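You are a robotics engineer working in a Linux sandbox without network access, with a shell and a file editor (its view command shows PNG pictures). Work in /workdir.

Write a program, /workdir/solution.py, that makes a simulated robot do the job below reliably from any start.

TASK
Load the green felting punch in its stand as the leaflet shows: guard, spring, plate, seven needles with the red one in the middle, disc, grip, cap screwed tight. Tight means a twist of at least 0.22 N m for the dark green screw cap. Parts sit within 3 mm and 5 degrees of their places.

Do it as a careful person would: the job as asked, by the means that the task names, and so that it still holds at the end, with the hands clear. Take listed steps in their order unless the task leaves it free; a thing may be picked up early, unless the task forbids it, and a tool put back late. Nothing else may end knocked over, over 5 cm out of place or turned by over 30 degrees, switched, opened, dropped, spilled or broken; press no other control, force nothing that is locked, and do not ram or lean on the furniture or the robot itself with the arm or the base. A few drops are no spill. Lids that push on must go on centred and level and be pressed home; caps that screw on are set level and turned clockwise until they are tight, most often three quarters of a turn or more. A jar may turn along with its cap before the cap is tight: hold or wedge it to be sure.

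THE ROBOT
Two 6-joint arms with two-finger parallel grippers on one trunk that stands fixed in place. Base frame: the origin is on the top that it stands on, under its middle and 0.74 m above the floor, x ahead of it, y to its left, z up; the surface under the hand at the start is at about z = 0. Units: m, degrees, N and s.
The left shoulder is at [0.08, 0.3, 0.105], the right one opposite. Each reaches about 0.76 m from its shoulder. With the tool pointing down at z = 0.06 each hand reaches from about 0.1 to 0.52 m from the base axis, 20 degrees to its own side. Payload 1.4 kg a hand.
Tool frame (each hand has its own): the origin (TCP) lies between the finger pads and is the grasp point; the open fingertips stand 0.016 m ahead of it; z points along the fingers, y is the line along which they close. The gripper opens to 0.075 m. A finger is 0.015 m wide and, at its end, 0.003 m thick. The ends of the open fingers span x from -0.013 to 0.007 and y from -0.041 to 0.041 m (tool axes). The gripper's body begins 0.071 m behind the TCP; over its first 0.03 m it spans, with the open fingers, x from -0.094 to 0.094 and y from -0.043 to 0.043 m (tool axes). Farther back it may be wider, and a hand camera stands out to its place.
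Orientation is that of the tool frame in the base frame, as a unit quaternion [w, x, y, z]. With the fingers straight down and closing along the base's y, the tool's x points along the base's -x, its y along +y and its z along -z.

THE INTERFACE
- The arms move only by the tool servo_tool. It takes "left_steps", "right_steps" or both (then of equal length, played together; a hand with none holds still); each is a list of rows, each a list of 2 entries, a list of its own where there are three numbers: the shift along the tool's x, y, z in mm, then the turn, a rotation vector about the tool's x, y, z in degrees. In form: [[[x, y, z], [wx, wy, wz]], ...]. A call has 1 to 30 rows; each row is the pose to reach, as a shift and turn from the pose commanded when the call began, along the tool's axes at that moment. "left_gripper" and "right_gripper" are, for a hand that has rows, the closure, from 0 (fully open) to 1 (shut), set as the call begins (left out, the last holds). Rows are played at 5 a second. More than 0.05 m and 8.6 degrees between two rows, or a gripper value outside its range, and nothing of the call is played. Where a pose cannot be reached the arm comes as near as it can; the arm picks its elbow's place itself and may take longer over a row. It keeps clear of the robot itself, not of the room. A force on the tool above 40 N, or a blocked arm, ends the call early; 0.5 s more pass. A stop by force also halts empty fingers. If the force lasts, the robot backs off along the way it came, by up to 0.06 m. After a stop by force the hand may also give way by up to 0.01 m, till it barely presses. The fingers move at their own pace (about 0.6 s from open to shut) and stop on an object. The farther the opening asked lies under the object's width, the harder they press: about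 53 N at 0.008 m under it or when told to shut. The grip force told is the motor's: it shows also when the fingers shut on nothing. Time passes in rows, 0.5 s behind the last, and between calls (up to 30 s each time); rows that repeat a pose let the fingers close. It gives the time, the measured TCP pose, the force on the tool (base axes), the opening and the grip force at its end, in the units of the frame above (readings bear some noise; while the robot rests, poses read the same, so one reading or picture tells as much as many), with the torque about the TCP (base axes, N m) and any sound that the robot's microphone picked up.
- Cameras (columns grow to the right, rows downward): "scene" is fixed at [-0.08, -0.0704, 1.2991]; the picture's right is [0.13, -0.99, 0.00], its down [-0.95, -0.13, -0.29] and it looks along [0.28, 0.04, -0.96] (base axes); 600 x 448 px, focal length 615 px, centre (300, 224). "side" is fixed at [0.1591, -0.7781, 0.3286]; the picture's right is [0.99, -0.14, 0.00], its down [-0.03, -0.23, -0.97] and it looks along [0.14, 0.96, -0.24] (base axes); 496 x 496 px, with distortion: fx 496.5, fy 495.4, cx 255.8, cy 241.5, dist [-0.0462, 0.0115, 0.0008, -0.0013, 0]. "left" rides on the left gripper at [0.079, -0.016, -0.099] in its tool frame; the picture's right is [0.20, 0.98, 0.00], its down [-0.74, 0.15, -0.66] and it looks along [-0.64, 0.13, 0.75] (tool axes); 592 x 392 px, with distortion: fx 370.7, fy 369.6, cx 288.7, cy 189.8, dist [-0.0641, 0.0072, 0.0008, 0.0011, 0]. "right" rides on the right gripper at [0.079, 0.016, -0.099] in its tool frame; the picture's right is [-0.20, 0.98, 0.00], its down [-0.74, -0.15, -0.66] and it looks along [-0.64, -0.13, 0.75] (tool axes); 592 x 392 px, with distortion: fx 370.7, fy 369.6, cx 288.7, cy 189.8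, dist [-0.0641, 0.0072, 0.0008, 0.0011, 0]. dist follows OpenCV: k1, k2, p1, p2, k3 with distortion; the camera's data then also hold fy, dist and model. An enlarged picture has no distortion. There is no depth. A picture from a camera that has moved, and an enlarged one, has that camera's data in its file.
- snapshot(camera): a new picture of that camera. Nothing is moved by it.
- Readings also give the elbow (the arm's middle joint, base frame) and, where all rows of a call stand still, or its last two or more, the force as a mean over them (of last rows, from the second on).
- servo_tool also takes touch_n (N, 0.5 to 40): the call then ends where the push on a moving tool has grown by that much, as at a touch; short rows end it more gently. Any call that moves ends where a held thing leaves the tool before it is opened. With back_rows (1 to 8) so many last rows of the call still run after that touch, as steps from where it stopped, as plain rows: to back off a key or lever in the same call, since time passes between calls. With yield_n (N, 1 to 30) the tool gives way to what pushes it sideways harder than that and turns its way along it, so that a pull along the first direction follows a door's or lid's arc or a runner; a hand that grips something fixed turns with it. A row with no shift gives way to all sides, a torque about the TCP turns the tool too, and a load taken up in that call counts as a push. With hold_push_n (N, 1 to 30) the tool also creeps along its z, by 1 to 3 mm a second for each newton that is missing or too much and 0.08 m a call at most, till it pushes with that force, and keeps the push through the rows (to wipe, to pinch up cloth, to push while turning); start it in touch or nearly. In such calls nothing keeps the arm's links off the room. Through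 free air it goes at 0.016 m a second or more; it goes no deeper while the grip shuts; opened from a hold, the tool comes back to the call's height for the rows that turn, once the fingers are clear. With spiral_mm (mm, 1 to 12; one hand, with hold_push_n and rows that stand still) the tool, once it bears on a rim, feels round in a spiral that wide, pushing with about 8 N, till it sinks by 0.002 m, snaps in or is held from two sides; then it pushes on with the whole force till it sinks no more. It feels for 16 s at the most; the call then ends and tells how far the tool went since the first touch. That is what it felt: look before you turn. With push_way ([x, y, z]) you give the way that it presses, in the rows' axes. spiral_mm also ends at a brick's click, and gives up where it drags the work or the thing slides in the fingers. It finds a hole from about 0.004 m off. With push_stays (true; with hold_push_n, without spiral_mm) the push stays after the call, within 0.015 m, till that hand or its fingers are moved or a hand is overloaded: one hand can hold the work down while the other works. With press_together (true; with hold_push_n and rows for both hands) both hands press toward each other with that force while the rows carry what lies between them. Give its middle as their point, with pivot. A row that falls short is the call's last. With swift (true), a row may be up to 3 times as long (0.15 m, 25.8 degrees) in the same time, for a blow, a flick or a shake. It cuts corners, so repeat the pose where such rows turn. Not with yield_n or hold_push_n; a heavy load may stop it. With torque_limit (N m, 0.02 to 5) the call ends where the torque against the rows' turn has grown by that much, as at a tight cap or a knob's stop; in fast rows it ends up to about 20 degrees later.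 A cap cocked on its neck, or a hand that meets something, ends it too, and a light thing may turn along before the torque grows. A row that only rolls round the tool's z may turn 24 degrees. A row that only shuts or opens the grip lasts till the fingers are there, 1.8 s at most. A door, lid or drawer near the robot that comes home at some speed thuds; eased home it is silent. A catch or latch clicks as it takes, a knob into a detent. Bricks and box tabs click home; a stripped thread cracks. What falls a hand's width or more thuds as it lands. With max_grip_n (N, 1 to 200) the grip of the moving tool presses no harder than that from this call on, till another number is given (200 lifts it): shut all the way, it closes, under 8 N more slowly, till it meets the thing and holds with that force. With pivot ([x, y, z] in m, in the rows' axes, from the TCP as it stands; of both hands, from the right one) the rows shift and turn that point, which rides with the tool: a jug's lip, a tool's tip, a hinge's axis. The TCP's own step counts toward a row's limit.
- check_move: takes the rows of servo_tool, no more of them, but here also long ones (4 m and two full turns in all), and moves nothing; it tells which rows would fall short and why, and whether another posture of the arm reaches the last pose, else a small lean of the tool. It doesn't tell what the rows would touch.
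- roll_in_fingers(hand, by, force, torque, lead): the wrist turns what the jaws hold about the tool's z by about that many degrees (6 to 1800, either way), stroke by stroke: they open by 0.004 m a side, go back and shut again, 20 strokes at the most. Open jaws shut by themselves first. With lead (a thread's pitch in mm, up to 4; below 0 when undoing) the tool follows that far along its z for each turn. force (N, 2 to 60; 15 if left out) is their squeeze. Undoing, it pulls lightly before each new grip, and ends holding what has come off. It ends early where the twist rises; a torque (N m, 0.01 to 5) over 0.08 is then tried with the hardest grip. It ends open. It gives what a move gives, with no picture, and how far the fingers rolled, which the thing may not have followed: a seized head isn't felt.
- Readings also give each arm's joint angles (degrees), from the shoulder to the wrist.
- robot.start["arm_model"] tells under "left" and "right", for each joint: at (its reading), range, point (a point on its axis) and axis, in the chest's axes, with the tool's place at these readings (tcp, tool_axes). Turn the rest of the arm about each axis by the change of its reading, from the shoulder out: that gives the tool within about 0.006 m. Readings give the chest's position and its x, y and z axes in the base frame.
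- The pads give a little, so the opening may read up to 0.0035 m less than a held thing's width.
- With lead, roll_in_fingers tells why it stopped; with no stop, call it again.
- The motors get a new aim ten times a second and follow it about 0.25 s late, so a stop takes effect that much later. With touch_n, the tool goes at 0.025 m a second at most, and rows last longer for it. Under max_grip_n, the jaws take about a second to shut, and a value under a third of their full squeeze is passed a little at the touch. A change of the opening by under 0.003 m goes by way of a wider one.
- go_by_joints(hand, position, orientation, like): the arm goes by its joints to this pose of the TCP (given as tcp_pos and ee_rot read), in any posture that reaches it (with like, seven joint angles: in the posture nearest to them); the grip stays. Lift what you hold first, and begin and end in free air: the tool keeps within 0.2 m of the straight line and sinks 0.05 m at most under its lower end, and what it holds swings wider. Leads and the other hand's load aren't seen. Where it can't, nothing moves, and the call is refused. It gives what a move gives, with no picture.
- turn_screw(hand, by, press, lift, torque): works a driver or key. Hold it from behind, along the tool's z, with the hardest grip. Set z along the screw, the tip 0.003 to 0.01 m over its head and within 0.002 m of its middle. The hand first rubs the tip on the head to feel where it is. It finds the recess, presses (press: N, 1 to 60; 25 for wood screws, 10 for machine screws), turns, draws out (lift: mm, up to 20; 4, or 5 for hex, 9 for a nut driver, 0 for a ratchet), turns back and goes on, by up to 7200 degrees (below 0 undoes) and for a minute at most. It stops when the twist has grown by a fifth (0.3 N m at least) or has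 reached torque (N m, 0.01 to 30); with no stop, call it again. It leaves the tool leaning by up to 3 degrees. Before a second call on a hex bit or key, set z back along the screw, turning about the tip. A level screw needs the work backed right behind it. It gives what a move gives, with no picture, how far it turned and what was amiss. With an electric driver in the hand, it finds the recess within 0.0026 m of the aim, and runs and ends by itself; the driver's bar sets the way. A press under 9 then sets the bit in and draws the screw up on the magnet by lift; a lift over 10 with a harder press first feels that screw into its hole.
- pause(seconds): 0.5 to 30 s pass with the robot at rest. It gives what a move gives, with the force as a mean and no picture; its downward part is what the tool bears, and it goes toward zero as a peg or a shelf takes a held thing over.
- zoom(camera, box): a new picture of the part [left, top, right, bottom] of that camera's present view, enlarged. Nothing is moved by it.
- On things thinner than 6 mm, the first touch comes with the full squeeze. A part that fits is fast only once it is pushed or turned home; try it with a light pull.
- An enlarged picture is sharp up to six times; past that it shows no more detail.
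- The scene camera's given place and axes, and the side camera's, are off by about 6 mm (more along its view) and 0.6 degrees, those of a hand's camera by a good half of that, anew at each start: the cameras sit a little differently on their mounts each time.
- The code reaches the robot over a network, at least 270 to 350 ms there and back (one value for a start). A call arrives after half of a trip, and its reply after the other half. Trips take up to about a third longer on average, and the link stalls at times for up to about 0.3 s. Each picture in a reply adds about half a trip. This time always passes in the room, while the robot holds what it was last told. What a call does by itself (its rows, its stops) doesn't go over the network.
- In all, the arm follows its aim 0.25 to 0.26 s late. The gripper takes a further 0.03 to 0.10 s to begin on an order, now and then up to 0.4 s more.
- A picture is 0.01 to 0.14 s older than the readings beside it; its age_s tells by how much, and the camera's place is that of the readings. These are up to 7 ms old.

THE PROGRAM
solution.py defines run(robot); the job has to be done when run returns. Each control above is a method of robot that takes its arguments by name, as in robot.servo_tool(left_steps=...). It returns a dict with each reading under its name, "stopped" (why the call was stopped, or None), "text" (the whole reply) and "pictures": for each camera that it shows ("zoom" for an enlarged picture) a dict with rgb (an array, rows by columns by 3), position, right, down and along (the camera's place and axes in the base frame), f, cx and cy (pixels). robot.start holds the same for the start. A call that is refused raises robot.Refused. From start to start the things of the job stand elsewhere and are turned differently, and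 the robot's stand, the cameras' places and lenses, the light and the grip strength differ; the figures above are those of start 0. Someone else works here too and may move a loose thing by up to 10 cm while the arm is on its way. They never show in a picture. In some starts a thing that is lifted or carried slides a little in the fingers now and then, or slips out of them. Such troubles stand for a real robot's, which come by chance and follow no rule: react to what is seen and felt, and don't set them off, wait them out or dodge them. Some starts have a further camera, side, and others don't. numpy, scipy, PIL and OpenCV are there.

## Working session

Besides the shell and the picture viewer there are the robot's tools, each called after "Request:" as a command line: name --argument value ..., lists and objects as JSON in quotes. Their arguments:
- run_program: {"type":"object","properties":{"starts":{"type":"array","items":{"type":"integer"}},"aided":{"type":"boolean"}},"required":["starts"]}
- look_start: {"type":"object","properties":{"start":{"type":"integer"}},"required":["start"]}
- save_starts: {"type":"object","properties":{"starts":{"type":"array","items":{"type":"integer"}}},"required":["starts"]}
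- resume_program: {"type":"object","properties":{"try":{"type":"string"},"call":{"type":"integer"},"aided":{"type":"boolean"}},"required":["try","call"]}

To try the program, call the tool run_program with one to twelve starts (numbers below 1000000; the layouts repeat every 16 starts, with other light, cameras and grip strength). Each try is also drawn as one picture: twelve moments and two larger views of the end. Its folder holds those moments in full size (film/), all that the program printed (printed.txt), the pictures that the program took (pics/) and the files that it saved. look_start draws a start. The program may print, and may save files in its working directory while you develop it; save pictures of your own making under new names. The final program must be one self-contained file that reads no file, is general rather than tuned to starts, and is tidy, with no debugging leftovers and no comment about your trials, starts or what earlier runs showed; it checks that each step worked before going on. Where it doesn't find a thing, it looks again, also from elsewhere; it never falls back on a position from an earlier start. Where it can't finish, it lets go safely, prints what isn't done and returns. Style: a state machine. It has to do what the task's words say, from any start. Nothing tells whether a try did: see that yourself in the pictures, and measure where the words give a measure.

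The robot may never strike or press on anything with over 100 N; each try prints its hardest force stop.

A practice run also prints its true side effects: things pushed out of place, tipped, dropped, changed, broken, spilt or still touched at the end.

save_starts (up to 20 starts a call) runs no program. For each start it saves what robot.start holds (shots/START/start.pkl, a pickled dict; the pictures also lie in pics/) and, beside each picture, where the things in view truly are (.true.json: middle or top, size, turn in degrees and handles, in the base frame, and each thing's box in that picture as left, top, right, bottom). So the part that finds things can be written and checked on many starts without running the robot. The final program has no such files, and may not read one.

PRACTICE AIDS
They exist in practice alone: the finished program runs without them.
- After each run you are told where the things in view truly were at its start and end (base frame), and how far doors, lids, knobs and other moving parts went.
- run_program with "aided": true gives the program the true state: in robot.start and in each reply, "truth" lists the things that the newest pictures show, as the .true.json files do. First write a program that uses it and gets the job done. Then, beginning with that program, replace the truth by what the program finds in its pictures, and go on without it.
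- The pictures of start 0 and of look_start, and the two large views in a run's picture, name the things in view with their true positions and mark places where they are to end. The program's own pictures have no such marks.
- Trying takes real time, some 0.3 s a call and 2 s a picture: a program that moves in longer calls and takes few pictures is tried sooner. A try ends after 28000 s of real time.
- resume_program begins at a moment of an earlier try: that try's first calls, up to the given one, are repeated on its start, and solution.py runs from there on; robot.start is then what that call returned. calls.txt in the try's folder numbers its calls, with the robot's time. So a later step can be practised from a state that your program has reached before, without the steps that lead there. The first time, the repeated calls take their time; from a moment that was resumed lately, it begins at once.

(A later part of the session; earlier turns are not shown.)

View /workdir/v/a.png

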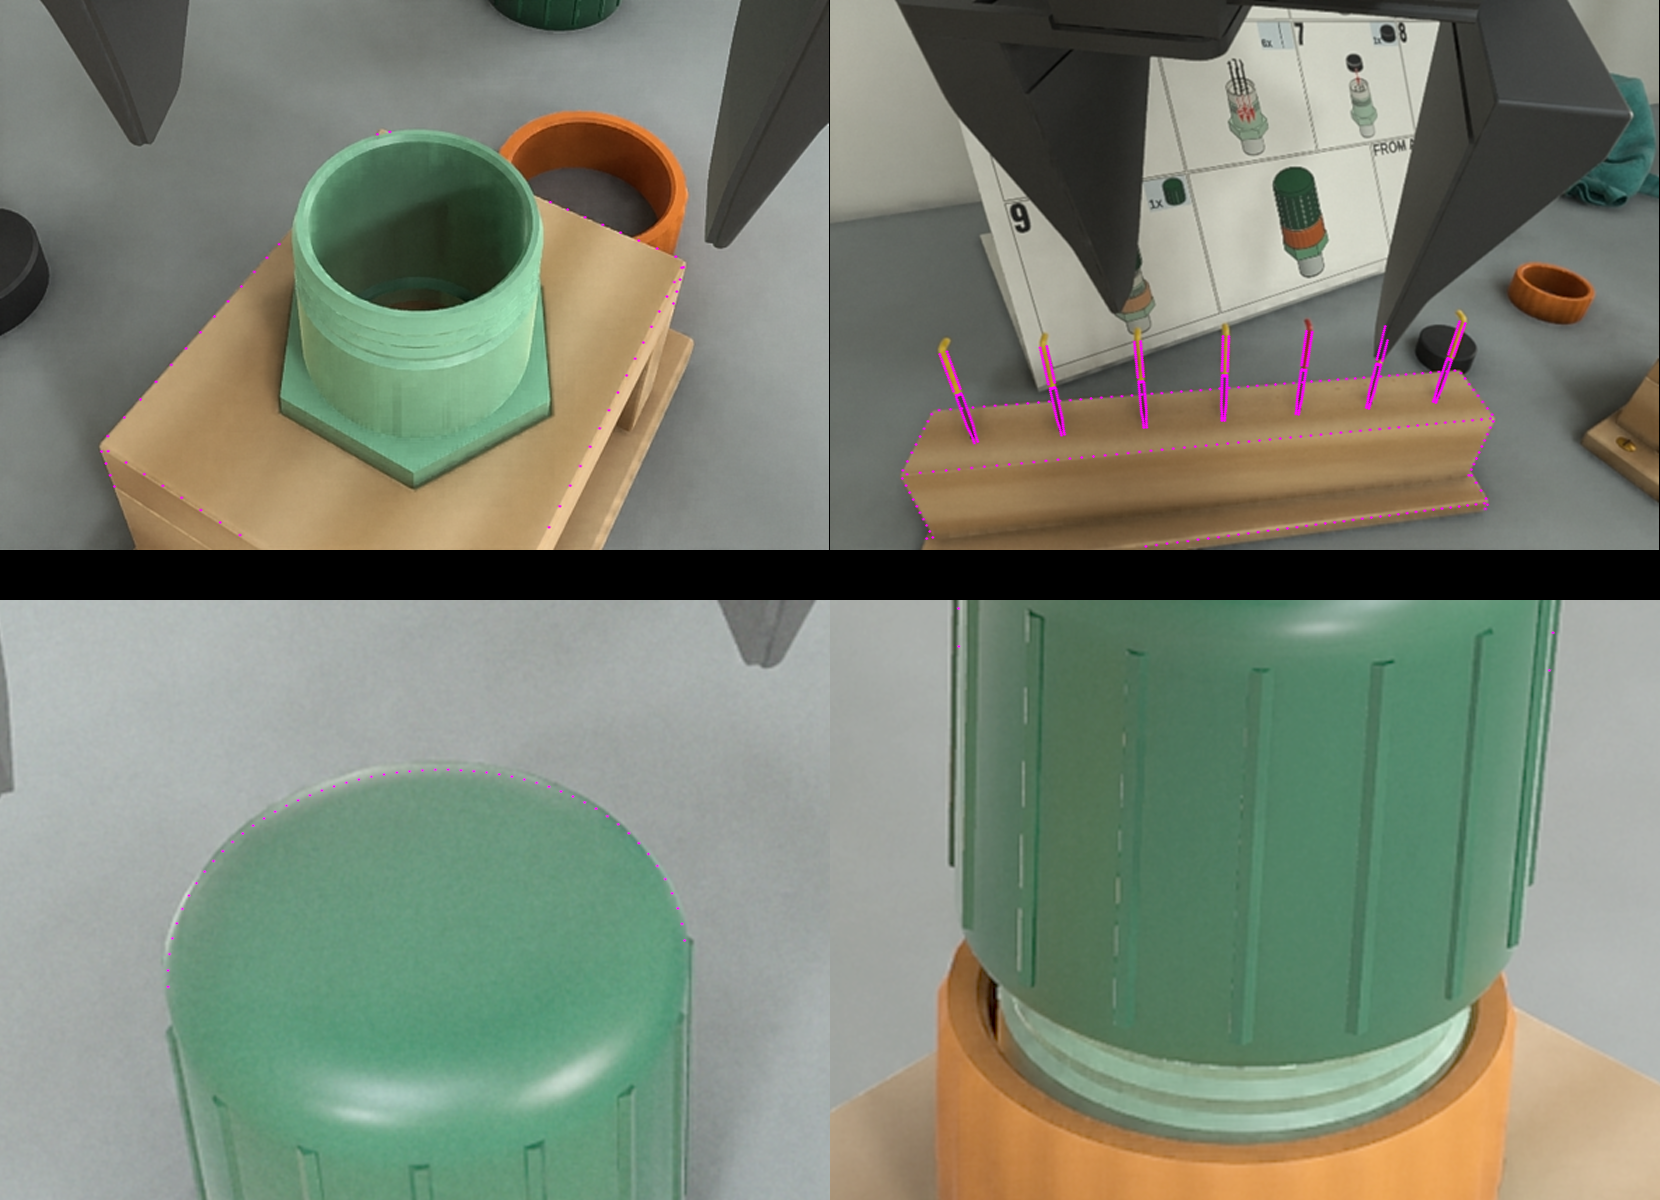

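```bash
cd /workdir && ls && wc -l src/*.py && cat mk.sh && cat src/kin.py
```

```text
O.pkl
S.pkl
__pycache__
a1.py
a10.py
a11.py
a2.py
a3.py
a4.py
a5.py
a6.py
a7.py
a8.py
a9.py
dims.py
exp
fake.py
lib.py
mk.sh
mont.py
old
pics
runs
shots
solution.py
src
start0
t1.py
t10.py
t11.py
t2.py
t3.py
t4.py
t5.py
t6.py
t7.py
t8.py
t9.py
v
  326 src/arm.py
   40 src/dev.py
  263 src/job.py
  155 src/kin.py
   38 src/shapes.py
  347 src/vis.py
 1169 total
#!/bin/bash
cat src/kin.py src/vis.py src/shapes.py src/arm.py src/job.py "$@" src/dev.py > solution.py && python3 -m py_compile solution.py
import contextlib
import functools
import itertools
from dataclasses import dataclass

import cv2
import numpy as np
from scipy.optimize import least_squares
from scipy.spatial.distance import cdist
from scipy.spatial.transform import Rotation

UP = np.array([0.0, 0.0, 1.0])


def unit(v):
    v = np.asarray(v, float)
    return v / np.linalg.norm(v, axis=-1, keepdims=True)


def rot(vector):
    return Rotation.from_rotvec(vector).as_matrix()


def rotvec(matrix):
    return Rotation.from_matrix(matrix).as_rotvec()


def pose(axes, origin):
    T = np.eye(4)
    T[:3, :3], T[:3, 3] = axes, origin
    return T


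def inv(T):
    return pose(T[:3, :3].T, -T[:3, :3].T @ T[:3, 3])


def apply(T, points):
    return np.asarray(points, float) @ T[:3, :3].T + T[:3, 3]


def shifted(T, shift):
    return pose(T[:3, :3], T[:3, 3] + shift)


def raised(T, height):
    return shifted(T, UP * height)


def upright(point, yaw=0.0):
    return pose(rot(UP * np.radians(yaw)), point)


def bearing(vector):
    return np.degrees(np.arctan2(vector[1], vector[0]))


def wrap(angle, period=360.0):
    return (angle + period / 2) % period - period / 2


def tilt_of(T):
    return np.degrees(np.arccos(np.clip(T[2, 2], -1, 1)))


def levelled(T):
    """The axes of a pose after the shortest turn that stands it upright."""
    return Rotation.align_vectors([UP], [T[:3, 2]])[0].as_matrix() @ T[:3, :3]


def apart(A, B):
    """Distance (mm) and angle (degrees) between two poses."""
    return np.linalg.norm(A[:3, 3] - B[:3, 3]), np.degrees(np.linalg.norm(rotvec(A[:3, :3].T @ B[:3, :3])))


def camera_pose(picture):
    axes = np.array([picture["right"], picture["down"], picture["along"]]).T
    return pose(Rotation.from_matrix(axes).as_matrix(), np.array(picture["position"]) * 1000)


class Kinematics:
    """Forward and inverse kinematics of one arm (mm, degrees), built from the arm model."""

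    JOINTS = [0, 1, 3, 4, 5, 6]
    STRAIGHT = np.array([0.0, 0.0, 90.0, 0.0, 90.0, 0.0])
    STRETCHED = 32.0

    def __init__(self, model, chest):
        self.range = np.array(model["range"])[self.JOINTS]
        self.range[2, 0] = self.STRETCHED
        self.zero = np.array(model["at"])[self.JOINTS]
        self.points = (np.array(model["point"])[self.JOINTS] + chest) * 1000
        self.axes = unit(np.array(model["axis"])[self.JOINTS])
        axes = Rotation.from_matrix(np.array(model["tool_axes"]).T).as_matrix()
        self.tool = pose(axes, (np.array(model["tcp"]) + chest) * 1000)
        links = self.links(self.STRAIGHT)
        self.points = np.array([apply(T, p) for T, p in zip(links, self.points)])
        self.axes = np.round([T[:3, :3] @ a for T, a in zip(links, self.axes)])
        self.tool = links[-1] @ self.tool
        self.tool[:3, :3] = np.round(self.tool[:3, :3])
        self.zero = self.STRAIGHT
        self.base = self.points[0, :2].copy()
        self.points[:, 1] = self.tool[1, 3] = self.base[1]
        self.points[2, 0] = self.points[1, 0]
        self.points[5, 2] = self.points[4, 2] = self.points[3, 2]

    def links(self, q):
        T, out = np.eye(4), []
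        turns = rot(self.axes * np.radians(np.asarray(q) - self.zero)[:, None])
        for R, p in zip(turns, self.points):
            T = T @ pose(R, p - R @ p)
            out.append(T)
        return out

    def forward(self, q):
        return self.links(q)[-1] @ self.tool

    def jacobian(self, q, point=None):
        """Motion of a point (mm) and turn of the tool (radians) per radian of each joint."""
        links = self.links(q)
        point = (links[-1] @ self.tool)[:3, 3] if point is None else point
        axes = np.array([T[:3, :3] @ a for T, a in zip(links, self.axes)])
        points = np.array([apply(T, p) for T, p in zip(links, self.points)])
        return np.vstack([np.cross(axes, point - points).T, axes.T])

    def inverse(self, T):
        """Joint angles for a tool pose; beyond the arm's length they lie outside the range."""
        shoulder, elbow, wrist, palm = self.points[1:5]
        whole = T @ inv(self.tool)
        centre = apply(whole, palm)
        swing = np.arctan2(centre[1] - self.base[1], centre[0] - self.base[0])
        R = rot(UP * -swing) @ whole[:3, :3]
        pitch = np.arctan2(-R[2, 0], R[0, 0])
        yaw = np.arcsin(np.clip(R[1, 0], -1, 1))
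        roll = np.arctan2(-R[1, 2], R[1, 1])
        last = palm[0] - wrist[0]
        out = np.linalg.norm(centre[:2] - self.base) - (shoulder[0] - self.base[0]) - last * np.cos(pitch)
        rise = centre[2] - shoulder[2] + last * np.sin(pitch)
        upper, fore = np.linalg.norm(elbow - shoulder), np.linalg.norm(wrist - elbow)
        cosine = np.clip((out**2 + rise**2 - upper**2 - fore**2) / (2 * upper * fore), -1, 1)
        bend = np.arccos(cosine)
        lean = np.arctan2(out, rise) - np.arctan2(fore * np.sin(bend), upper + fore * cosine)
        fold = bend - np.arctan2(wrist[0] - elbow[0], wrist[2] - elbow[2])
        angles = np.degrees([swing, lean, fold, pitch - lean - fold, yaw, roll])
        return self.zero + angles * self.axes.sum(axis=1)

    def margin(self, q):
        """Degrees left to the nearest joint stop."""
        return float(np.minimum(q - self.range[:, 0], self.range[:, 1] - q).min())


@functools.cache
def hand_axes(heading, lean):
    """Tool axes with level jaws: the fingers lean from straight down toward a compass heading."""
    return rot(UP * np.radians(heading)) @ rot([0, np.pi - np.radians(lean), 0])
```

```bash
cd /workdir && cat src/vis.py src/shapes.py
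```

```text
class View:
    """One undistorted picture and the pose of its camera (columns: right, down, along)."""

    def __init__(self, picture):
        self.T = camera_pose(picture)
        self.f = float(picture["f"])
        self.centre = np.array([picture["cx"], picture["cy"]]) - 0.5
        self.rgb = np.asarray(picture["rgb"], np.uint8)
        self.size = np.array(self.rgb.shape[1::-1])
        self.smooth = cv2.GaussianBlur(self.rgb.astype(np.float32), (0, 0), 0.7)

    @property
    def eye(self):
        return self.T[:3, 3]

    def project(self, points):
        p = (np.asarray(points, float) - self.eye) @ self.T[:3, :3]
        return self.centre + self.f * p[..., :2] / np.maximum(p[..., 2:], 1.0)

    def rays(self, pixels):
        xy = (np.asarray(pixels, float) - self.centre) / self.f
        return unit(np.concatenate([xy, np.ones_like(xy[..., :1])], -1) @ self.T[:3, :3].T)

    def on_level(self, pixels, height):
        rays = self.rays(pixels)
        return self.eye + rays * ((height - self.eye[2]) / rays[..., 2:])

    def pixels_per_mm(self, point):
        return self.f / max((point - self.eye) @ self.T[:3, 2], 1.0)

    def shows(self, pixels, border=2):
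        return ((pixels >= border) & (pixels <= self.size - 1 - border)).all(-1)

    def sample(self, pixels, image=None):
        image = self.smooth if image is None else image
        pixels = np.asarray(pixels, np.float32)
        grid = pixels.reshape(len(pixels), -1, 2)
        values = cv2.remap(image, grid, None, cv2.INTER_LINEAR, borderMode=cv2.BORDER_REPLICATE)
        return values.reshape(pixels.shape[:-1] + image.shape[2:])


def edge_field(image, blur):
    """Edge direction at each pixel as a doubled-angle vector, near unit length on clear edges."""
    gx = cv2.Sobel(image, cv2.CV_32F, 1, 0, scale=0.125)
    gy = cv2.Sobel(image, cv2.CV_32F, 0, 1, scale=0.125)
    xx, yy, xy = (gx * gx).mean(2), (gy * gy).mean(2), (gx * gy).mean(2)
    floor = max(4 * float(np.percentile(xx + yy, 35)), 0.6)
    return cv2.GaussianBlur(np.dstack([xx - yy, 2 * xy]) / (xx + yy + floor)[..., None], (0, 0), blur)


def circle(radius, height, count=72, centre=(0.0, 0.0)):
    a = np.arange(count) * 2 * np.pi / count
    points = np.c_[centre[0] + radius * np.cos(a), centre[1] + radius * np.sin(a), np.full(count, height)]
    return points, np.c_[-np.sin(a), np.cos(a), np.zeros(count)]


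def line(a, b, count):
    a, b = np.asarray(a, float), np.asarray(b, float)
    return a + np.outer((np.arange(count) + 0.5) / count, b - a), np.tile(unit(b - a), (count, 1))


def join(curves):
    return np.vstack([c[0] for c in curves]), np.vstack([c[1] for c in curves])


def flagged(sharp, rounded):
    """An outline: points, tangents and which of them lie on sharp edges and not on silhouettes."""
    points, tangents = join([*sharp, *rounded])
    return points, tangents, np.arange(len(points)) < sum(len(curve[0]) for curve in sharp)


class Turned:
    """A solid of revolution: its section, its sharp edges and the walls that give a silhouette."""

    CELL = 0.1

    def __init__(self, section, edges, walls):
        section = np.array(section, float)
        self.radius, self.low, self.high = section[:, 0].max(), section[:, 1].min(), section[:, 1].max()
        cells = np.round((section - [0, self.low]) / self.CELL).astype(np.int32) + [0, 1]
        self.solid = np.zeros((cells[:, 1].max() + 2, cells[:, 0].max() + 2), np.uint8)
        cv2.fillPoly(self.solid, [cells], 1)
        self.edges = join(edges)
        self.walls = join([line(*wall) for wall in walls])

    def contains(self, points):
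        r = np.minimum(np.hypot(points[..., 0], points[..., 1]) / self.CELL + 0.5, self.solid.shape[1] - 1)
        z = np.clip((points[..., 2] - self.low) / self.CELL + 1.5, 0, self.solid.shape[0] - 1)
        return self.solid[z.astype(int), r.astype(int)] > 0

    def silhouettes(self, eye):
        (r, z), (dr, dz) = self.walls[0].T, self.walls[1].T
        cosine = (r + dr * (eye[2] - z) / dz) / max(np.hypot(eye[0], eye[1]), 1e-6)
        real = np.abs(cosine) < 1
        for side in (1, -1):
            a = np.arctan2(eye[1], eye[0]) + side * np.arccos(np.clip(cosine, -1, 1))
            points = np.c_[r * np.cos(a), r * np.sin(a), z][real]
            normals = np.c_[dz * np.cos(a), dz * np.sin(a), -dr][real]
            yield points, unit(np.cross(normals, eye - points))

    def outline(self, eye):
        return flagged([self.edges], self.silhouettes(eye))


class Domed(Turned):
    """A solid of revolution whose top edge is rounded with the given radius."""

    def __init__(self, radius, height, rounding, edges, walls):
        a = np.linspace(0, np.pi / 2, 12)
        arc = np.c_[radius - rounding + rounding * np.cos(a), height - rounding + rounding * np.sin(a)]
        super().__init__([(0, 0), (radius, 0), *arc, (0, height)], edges, walls)
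        self.rounding = rounding
        self.core = circle(radius - rounding, height - rounding, 96)[0]

    def silhouettes(self, eye):
        yield from super().silhouettes(eye)
        outward, toward = unit(self.core * [1, 1, 0]), eye - self.core
        a, b = (toward * outward).sum(1), toward[:, 2]
        slope = np.arctan2(b, a) - np.arccos(np.minimum(self.rounding / np.hypot(a, b), 1))
        normals = outward * np.cos(slope)[:, None] + UP * np.sin(slope)[:, None]
        rim, real = self.core + self.rounding * normals, (slope > 0) & (slope < np.pi / 2)
        yield rim[real], unit(np.cross(normals, eye - rim))[real]


class Wire:
    """A round wire along a curve; it shows as two edges, and some marks, and hides next to nothing."""

    def __init__(self, points, tangents, radii, marks=()):
        self.points, self.tangents, self.marks = points, tangents, marks
        self.radii = np.broadcast_to(radii, len(points))
        self.low, self.high = (points[:, 2] - self.radii).min(), (points[:, 2] + self.radii).max()
        self.radius = (np.hypot(*points[:, :2].T) + self.radii).max()

    def contains(self, points):
        return np.zeros(points.shape[:-1], bool)

    def outline(self, eye):
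        aside = unit(np.cross(self.tangents, eye - self.points)) * self.radii[:, None]
        facing = [unit(points[:, :2]) @ unit(eye[:2]) > 0.6 for points, _ in self.marks]
        return flagged([], [(self.points + aside, self.tangents), (self.points - aside, self.tangents),
                            *((points[near], tangents[near]) for (points, tangents), near in zip(self.marks, facing))])


class Box:
    """An upright box round the origin, by its half sides and the heights of its foot and top."""

    def __init__(self, half, low, high):
        self.half, self.low, self.high = np.array(half), low, high
        corners = self.half * [(1, 1), (-1, 1), (-1, -1), (1, -1)]
        ends = [((*corners[i - 1], high), (*corners[i], high)) for i in range(4)]
        ends += [((*corner, low), (*corner, high)) for corner in corners]
        self.edges = join([line(a, b, int(np.linalg.norm(np.subtract(a, b)) / 4) + 1) for a, b in ends])

    def contains(self, points):
        return (np.abs(points[..., :2]) < self.half).all(-1) & (points[..., 2] > self.low) & (points[..., 2] < self.high)

    def outline(self, eye):
        return flagged([self.edges], [])


class Jaws:
    """The two fingers at an opening, in the tool's frame."""

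    low, high = 0.0, 16.0
    OUTER = join([line((5.55, 2.84, 15.89), (5.74, 7.56, -11.15), 20), line((4.89, 0.6, 16.71), (4.89, 1.4, 16.71), 3),
                  line((5.74, 7.56, -11.15), (6.01, 15.39, -30.49), 12)])
    INNER = join([line((4.81, 0.07, 16.22), (-5.77, 0.07, 16.12), 8),
                  line((-5.77, 0.07, 16.12), (-21.74, 0.21, -1.52), 14)])

    def __init__(self, opening):
        self.half = opening / 2

    def contains(self, points):
        x, y, z = points[..., 0], np.abs(points[..., 1]) - self.half, points[..., 2]
        thickness = np.interp(z, [-70, -30, -11, 16], [18, 15, 7.4, 2.8])
        return (y > 0.3) & (y < thickness) & (x < 5.5) & (x > np.maximum(0.88 * z - 20, -90)) & (z < 16.3) & (z > -95)

    def outline(self, eye):
        curves = []
        for side in (1, -1):
            shown = [self.OUTER, self.INNER] if self.half - side * eye[1] > 8 else [self.OUTER]
            curves += [((points + [0, self.half, 0]) * [1, side, 1], along * [1, side, 1]) for points, along in shown]
        return flagged([], curves)


class Group:
    """Several shapes, each with its pose, as one."""

    def __init__(self, members):
        self.members = [(shape, T, inv(T)) for shape, T in members]
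        self.low = min(T[2, 3] + shape.low for shape, T in members)
        self.high = max(T[2, 3] + shape.high for shape, T in members)

    def contains(self, points):
        return np.any([shape.contains(apply(back, points)) for shape, _, back in self.members], 0)

    def outline(self, eye):
        outlines = [(T, *shape.outline(apply(back, eye))) for shape, T, back in self.members]
        points, tangents = join([(apply(T, points), tangents @ T[:3, :3].T) for T, points, tangents, _ in outlines])
        return points, tangents, np.concatenate([sharp for *_, sharp in outlines])


SIGHT = np.r_[np.arange(1.0, 6.0, 0.5), np.arange(6.0, 30.0, 1.0), np.arange(30.0, 110.0, 2.0)]


def visible_outline(view, shape, T, others=()):
    """The points and tangents of a shape's outline (own frame) that a view shows."""
    eye = apply(inv(T), view.eye)
    points, tangents, sharp = shape.outline(eye)
    sight = points[:, None] + unit(eye - points)[:, None] * SIGHT[:, None]
    hidden = shape.contains(sight) & (sharp[:, None] | (SIGHT >= 6))
    for other, place in others:
        hidden |= other.contains(apply(inv(place) @ T, sight))
    seen = ~hidden.any(1) & view.shows(view.project(apply(T, points)))
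    return points[seen], tangents[seen]


def in_picture(view, T, points, tangents):
    """Pixels and unit normals of outline points."""
    pixels = view.project(apply(T, points))
    along = view.project(apply(T, points + 0.05 * tangents)) - pixels
    return pixels, unit(along[:, ::-1] * [1, -1] + 1e-12)


def moved(T, step, about):
    """A pose shifted by step[:3] and turned by step[3:] about a point."""
    R = rot(step[3:])
    return pose(R @ T[:3, :3], R @ (T[:3, 3] - about) + about + step[:3])


def nearest_edges(view, pixels, normals, reach):
    """Offset along each normal to the likeliest edge, and how clear that edge is (0 to 1)."""
    offsets = np.arange(-np.ceil(2 * reach) - 2, np.ceil(2 * reach) + 2.1, 0.5)
    across = normals[:, None, ::-1] * [1, -1]
    grid = pixels[:, None] + normals[:, None] * offsets[:, None]
    strip = [view.sample(grid + across * k) for k in (-2.0, 0.0, 2.0)]
    profile = sum(strip) / 3
    slope = np.sqrt(((profile[:, 2:] - profile[:, :-2]) ** 2).mean(2))
    sideways = np.sqrt(((strip[2] - strip[0])[:, 2:-2] ** 2).mean(2)) / 4
    before, peak, after = slope[:, :-2], slope[:, 1:-1], slope[:, 2:]
    place = offsets[2:-2] + np.clip(0.25 * (before - after) / (before - 2 * peak + after - 1e-6), -0.25, 0.25)
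    clear = peak**2 / (peak**2 + 6 * sideways**2 + 1.5) * ((peak >= before) & (peak > after))
    best = np.argmax(clear * peak**0.4 * np.exp(-0.5 * (place / reach) ** 2), 1)
    rows = np.arange(len(pixels))
    return place[rows, best], clear[rows, best]


def fit(views, shape, T, others=(), shift=20.0, tilt=10.0, spin=0.01, reaches=(1.3, 0.7, 0.35, 0.15), prior=None):
    """Lay a shape's outline on the edges in the views.

    shift (mm), tilt and spin (degrees) say how far the pose may stray from the prior,
    and reaches (mm) how far edges are sought in each round.
    Returns the pose and, for each view, the share of the outline that lies on an edge.
    """
    prior = T if prior is None else prior
    middle = [0, 0, (shape.low + shape.high) / 2]
    stiffness = 1 / np.r_[np.broadcast_to(shift, 3), np.radians([tilt, tilt, spin])] ** 2
    support = [0.0] * len(views)
    for reach in reaches:
        outlines = [visible_outline(view, shape, T, others) for view in views]
        for _ in range(3):
            about, frame = apply(T, middle), np.eye(6)
            frame[3:, 3:] = T[:3, :3]
            stray = np.r_[about - apply(prior, middle), rotvec(T[:3, :3] @ prior[:3, :3].T)]
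            H = frame @ np.diag(stiffness) @ frame.T
            g = -H @ stray
            for k, (view, (points, tangents)) in enumerate(zip(views, outlines)):
                if len(points) < 12:
                    support[k] = 0.0
                    continue
                pixels, normals = in_picture(view, T, points, tangents)
                width = max(reach * view.pixels_per_mm(about), 0.6 + reach)
                offsets, clear = nearest_edges(view, pixels, normals, width)
                J = edge_jacobian(view, apply(T, points), normals, about)
                weights = clear / (1 + (offsets / (0.9 * width)) ** 2) ** 2
                H += J.T @ (J * weights[:, None])
                g += J.T @ (weights * offsets)
                support[k] = float(np.mean(clear * (np.abs(offsets) < 1.0)))
            T = moved(T, np.linalg.solve(H, g), about)
    return T, support


def edge_jacobian(view, points, normals, about):
    p = (points - view.eye) @ view.T[:3, :3]
    slope = np.c_[normals, -(normals * p[:, :2]).sum(1) / p[:, 2]] * (view.f / p[:, 2:]) @ view.T[:3, :3].T
    return np.c_[slope, np.cross(points - about, slope)]


def slide(field, pixels, normals, span):
    """Match of an outline with an edge field for every shift of up to span pixels."""
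    padded = cv2.copyMakeBorder(field, span, span, span, span, cv2.BORDER_CONSTANT, value=0)
    doubled = np.c_[normals[:, 0] ** 2 - normals[:, 1] ** 2, 2 * normals[:, 0] * normals[:, 1]].astype(np.float32)
    cells = np.clip(np.round(pixels).astype(int), 0, np.array(field.shape[1::-1]) - 1)
    low, high = cells.min(0), cells.max(0)
    template = np.zeros((*(high - low + 1)[::-1], 2), np.float32)
    np.add.at(template, (cells[:, 1] - low[1], cells[:, 0] - low[0]), doubled)
    window = padded[low[1]:high[1] + 2 * span + 1, low[0]:high[0] + 2 * span + 1]
    return cv2.matchTemplate(window, template, cv2.TM_CCORR) / len(pixels)


def search(view, shape, T, others=(), span=20.0, depths=(-8, -4, 0, 4, 8), tilts=(0,), spins=(0,), keep=3):
    """The likeliest poses near T, by sliding the outline over the picture (span and depths in mm)."""
    about = apply(T, [0, 0, shape.high])
    shrink = min(1.0, 2.0 / view.pixels_per_mm(about))
    field = edge_field(cv2.resize(view.smooth, None, fx=shrink, fy=shrink, interpolation=cv2.INTER_AREA), 0.7)
    cells = int(span * view.pixels_per_mm(about) * shrink) + 1
    ray = unit(about - view.eye)
    level = unit(np.cross(ray, T[:3, 2]) + 1e-9)
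    found = []
    for nod, roll, spin in itertools.product(tilts, tilts, spins):
        turned = moved(T, np.r_[0, 0, 0, np.radians(level * nod + ray * roll + T[:3, 2] * spin)], about)
        points, tangents = visible_outline(view, shape, turned, others)
        if len(points) < 12:
            continue
        for depth in depths:
            trial = moved(turned, np.r_[ray * depth, 0, 0, 0], about)
            pixels, normals = in_picture(view, trial, points, tangents)
            _, score, _, at = cv2.minMaxLoc(slide(field, (pixels + 0.5) * shrink - 0.5, normals, cells))
            new_ray = view.rays(view.project(about) + (np.array(at) - cells) / shrink)
            found.append((score, moved(trial, np.r_[0, 0, 0, np.cross(ray, new_ray)], view.eye)))
    return [trial for _, trial in sorted(found, key=lambda item: -item[0])[:keep]]


def find(view, shape, T, others=(), tilt=10.0, spin=0.01, **where):
    """Search for a shape near T and fit it. Returns its pose and support."""
    fits = [fit([view], shape, trial, others, tilt=tilt, spin=spin, prior=pose(T[:3, :3], trial[:3, 3]))
            for trial in search(view, shape, T, others, **where)]
    best, support = max(fits, key=lambda item: item[1][0], default=(T, [0.0]))
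    return best, support[0]


def crossing(eyes, points):
    """The point nearest to the sight lines from each eye through its point."""
    across = [np.eye(3) - 0.999 * np.outer(ray, ray) for ray in unit(np.array(points) - eyes)]
    return np.linalg.solve(sum(across), sum(A @ p for A, p in zip(across, points)))


def find_in_pair(views, shape, T, others=(), tilt=10.0, spin=0.01, **where):
    """Search for a shape near T in two views and fit it to both. Returns its pose and supports."""
    top, fits = [0, 0, shape.high], []
    for pair in itertools.product(*(search(view, shape, T, others, depths=(0,), **where) or [T] for view in views)):
        axes = pair[0][:3, :3] @ T[:3, :3].T @ pair[1][:3, :3]
        trial = pose(axes, crossing([view.eye for view in views], [apply(P, top) for P in pair]) - axes @ top)
        fits.append(fit(views, shape, trial, others, tilt=tilt, spin=spin))
    return max(fits, key=lambda item: sum(item[1]))


def hexagon(across_flats, height):
    corners = circle(across_flats / np.sqrt(3), height, 6)[0]
    return [line(corners[i - 1], corners[i], 10) for i in range(6)]


def coil(turns):
    heights = np.interp(turns, [0, 1, 5, 6], [0.6, 1.8, 22.2, 23.4])
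    return np.c_[15.7 * np.cos(2 * np.pi * turns), 15.7 * np.sin(2 * np.pi * turns), heights]


HOLES = np.vstack([[0, 0, 20.0], circle(9.0, 20.0, 6)[0]])
TURNS = np.linspace(0, 6, 200)

BARREL = Turned(
    [(15, 48), (23, 48), (23, 60), (20.5, 60), (20.5, 89), (19.4, 92), (18.3, 92), (17.5, 91), (17.5, 51), (15, 51)],
    [circle(19.4, 92), circle(18.3, 92), circle(17.5, 91), *(circle(20.3, z, 48) for z in (89, 86, 83)),
     *hexagon(46, 60)],
    [((20.5, 60), (20.5, 80), 14)])
GUARD = Turned(
    [(13.2, 0), (14, 0), (15, 1.4), (15, 32), (17, 32), (17, 35), (13.2, 35)],
    [circle(17, 35), circle(13.2, 35), circle(17, 32), circle(13.2, 32), circle(15, 1.4)],
    [((15, 2), (15, 32), 22)])
SPRING = Wire(coil(TURNS), unit(coil(TURNS + 0.001) - coil(TURNS - 0.001)), 0.55)
PLATE = Turned(
    [(0, 0), (15.6, 0), (17.1, 1.5), (17.1, 12), (19.6, 12), (19.6, 25), (17.5, 25), (16.8, 24), (16.8, 20), (0, 20)],
    [circle(19.6, 25), circle(17.5, 25), circle(19.6, 12), circle(17.1, 1.5), *(circle(2.6, 20, 16, h) for h in HOLES)],
    [((19.6, 12), (19.6, 25), 10), ((17.1, 2), (17.1, 12), 8)])
DISC = Turned(
    [(0, 0), (15.4, 0), (16.4, 1), (16.4, 13), (15.4, 14), (0, 14)],
    [circle(15.4, 14), circle(16.4, 13), circle(16.4, 1)],
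    [((16.4, 1), (16.4, 13), 10)])
GRIP = Turned(
    [(20.9, 1), (21.9, 0), (24.4, 0), (25.2, 1), (25.2, 19), (24.4, 20), (21.9, 20), (20.9, 19)],
    [circle(24.4, 20), circle(21.9, 20), circle(20.9, 19), circle(25.2, 1), circle(20.9, 1)],
    [((25.2, 1), (25.2, 19), 12)])
CAP = Domed(24.4, 44, 7.5, [circle(24.4, 0)], [((24.4, 2), (24.4, 32), 16)])
```

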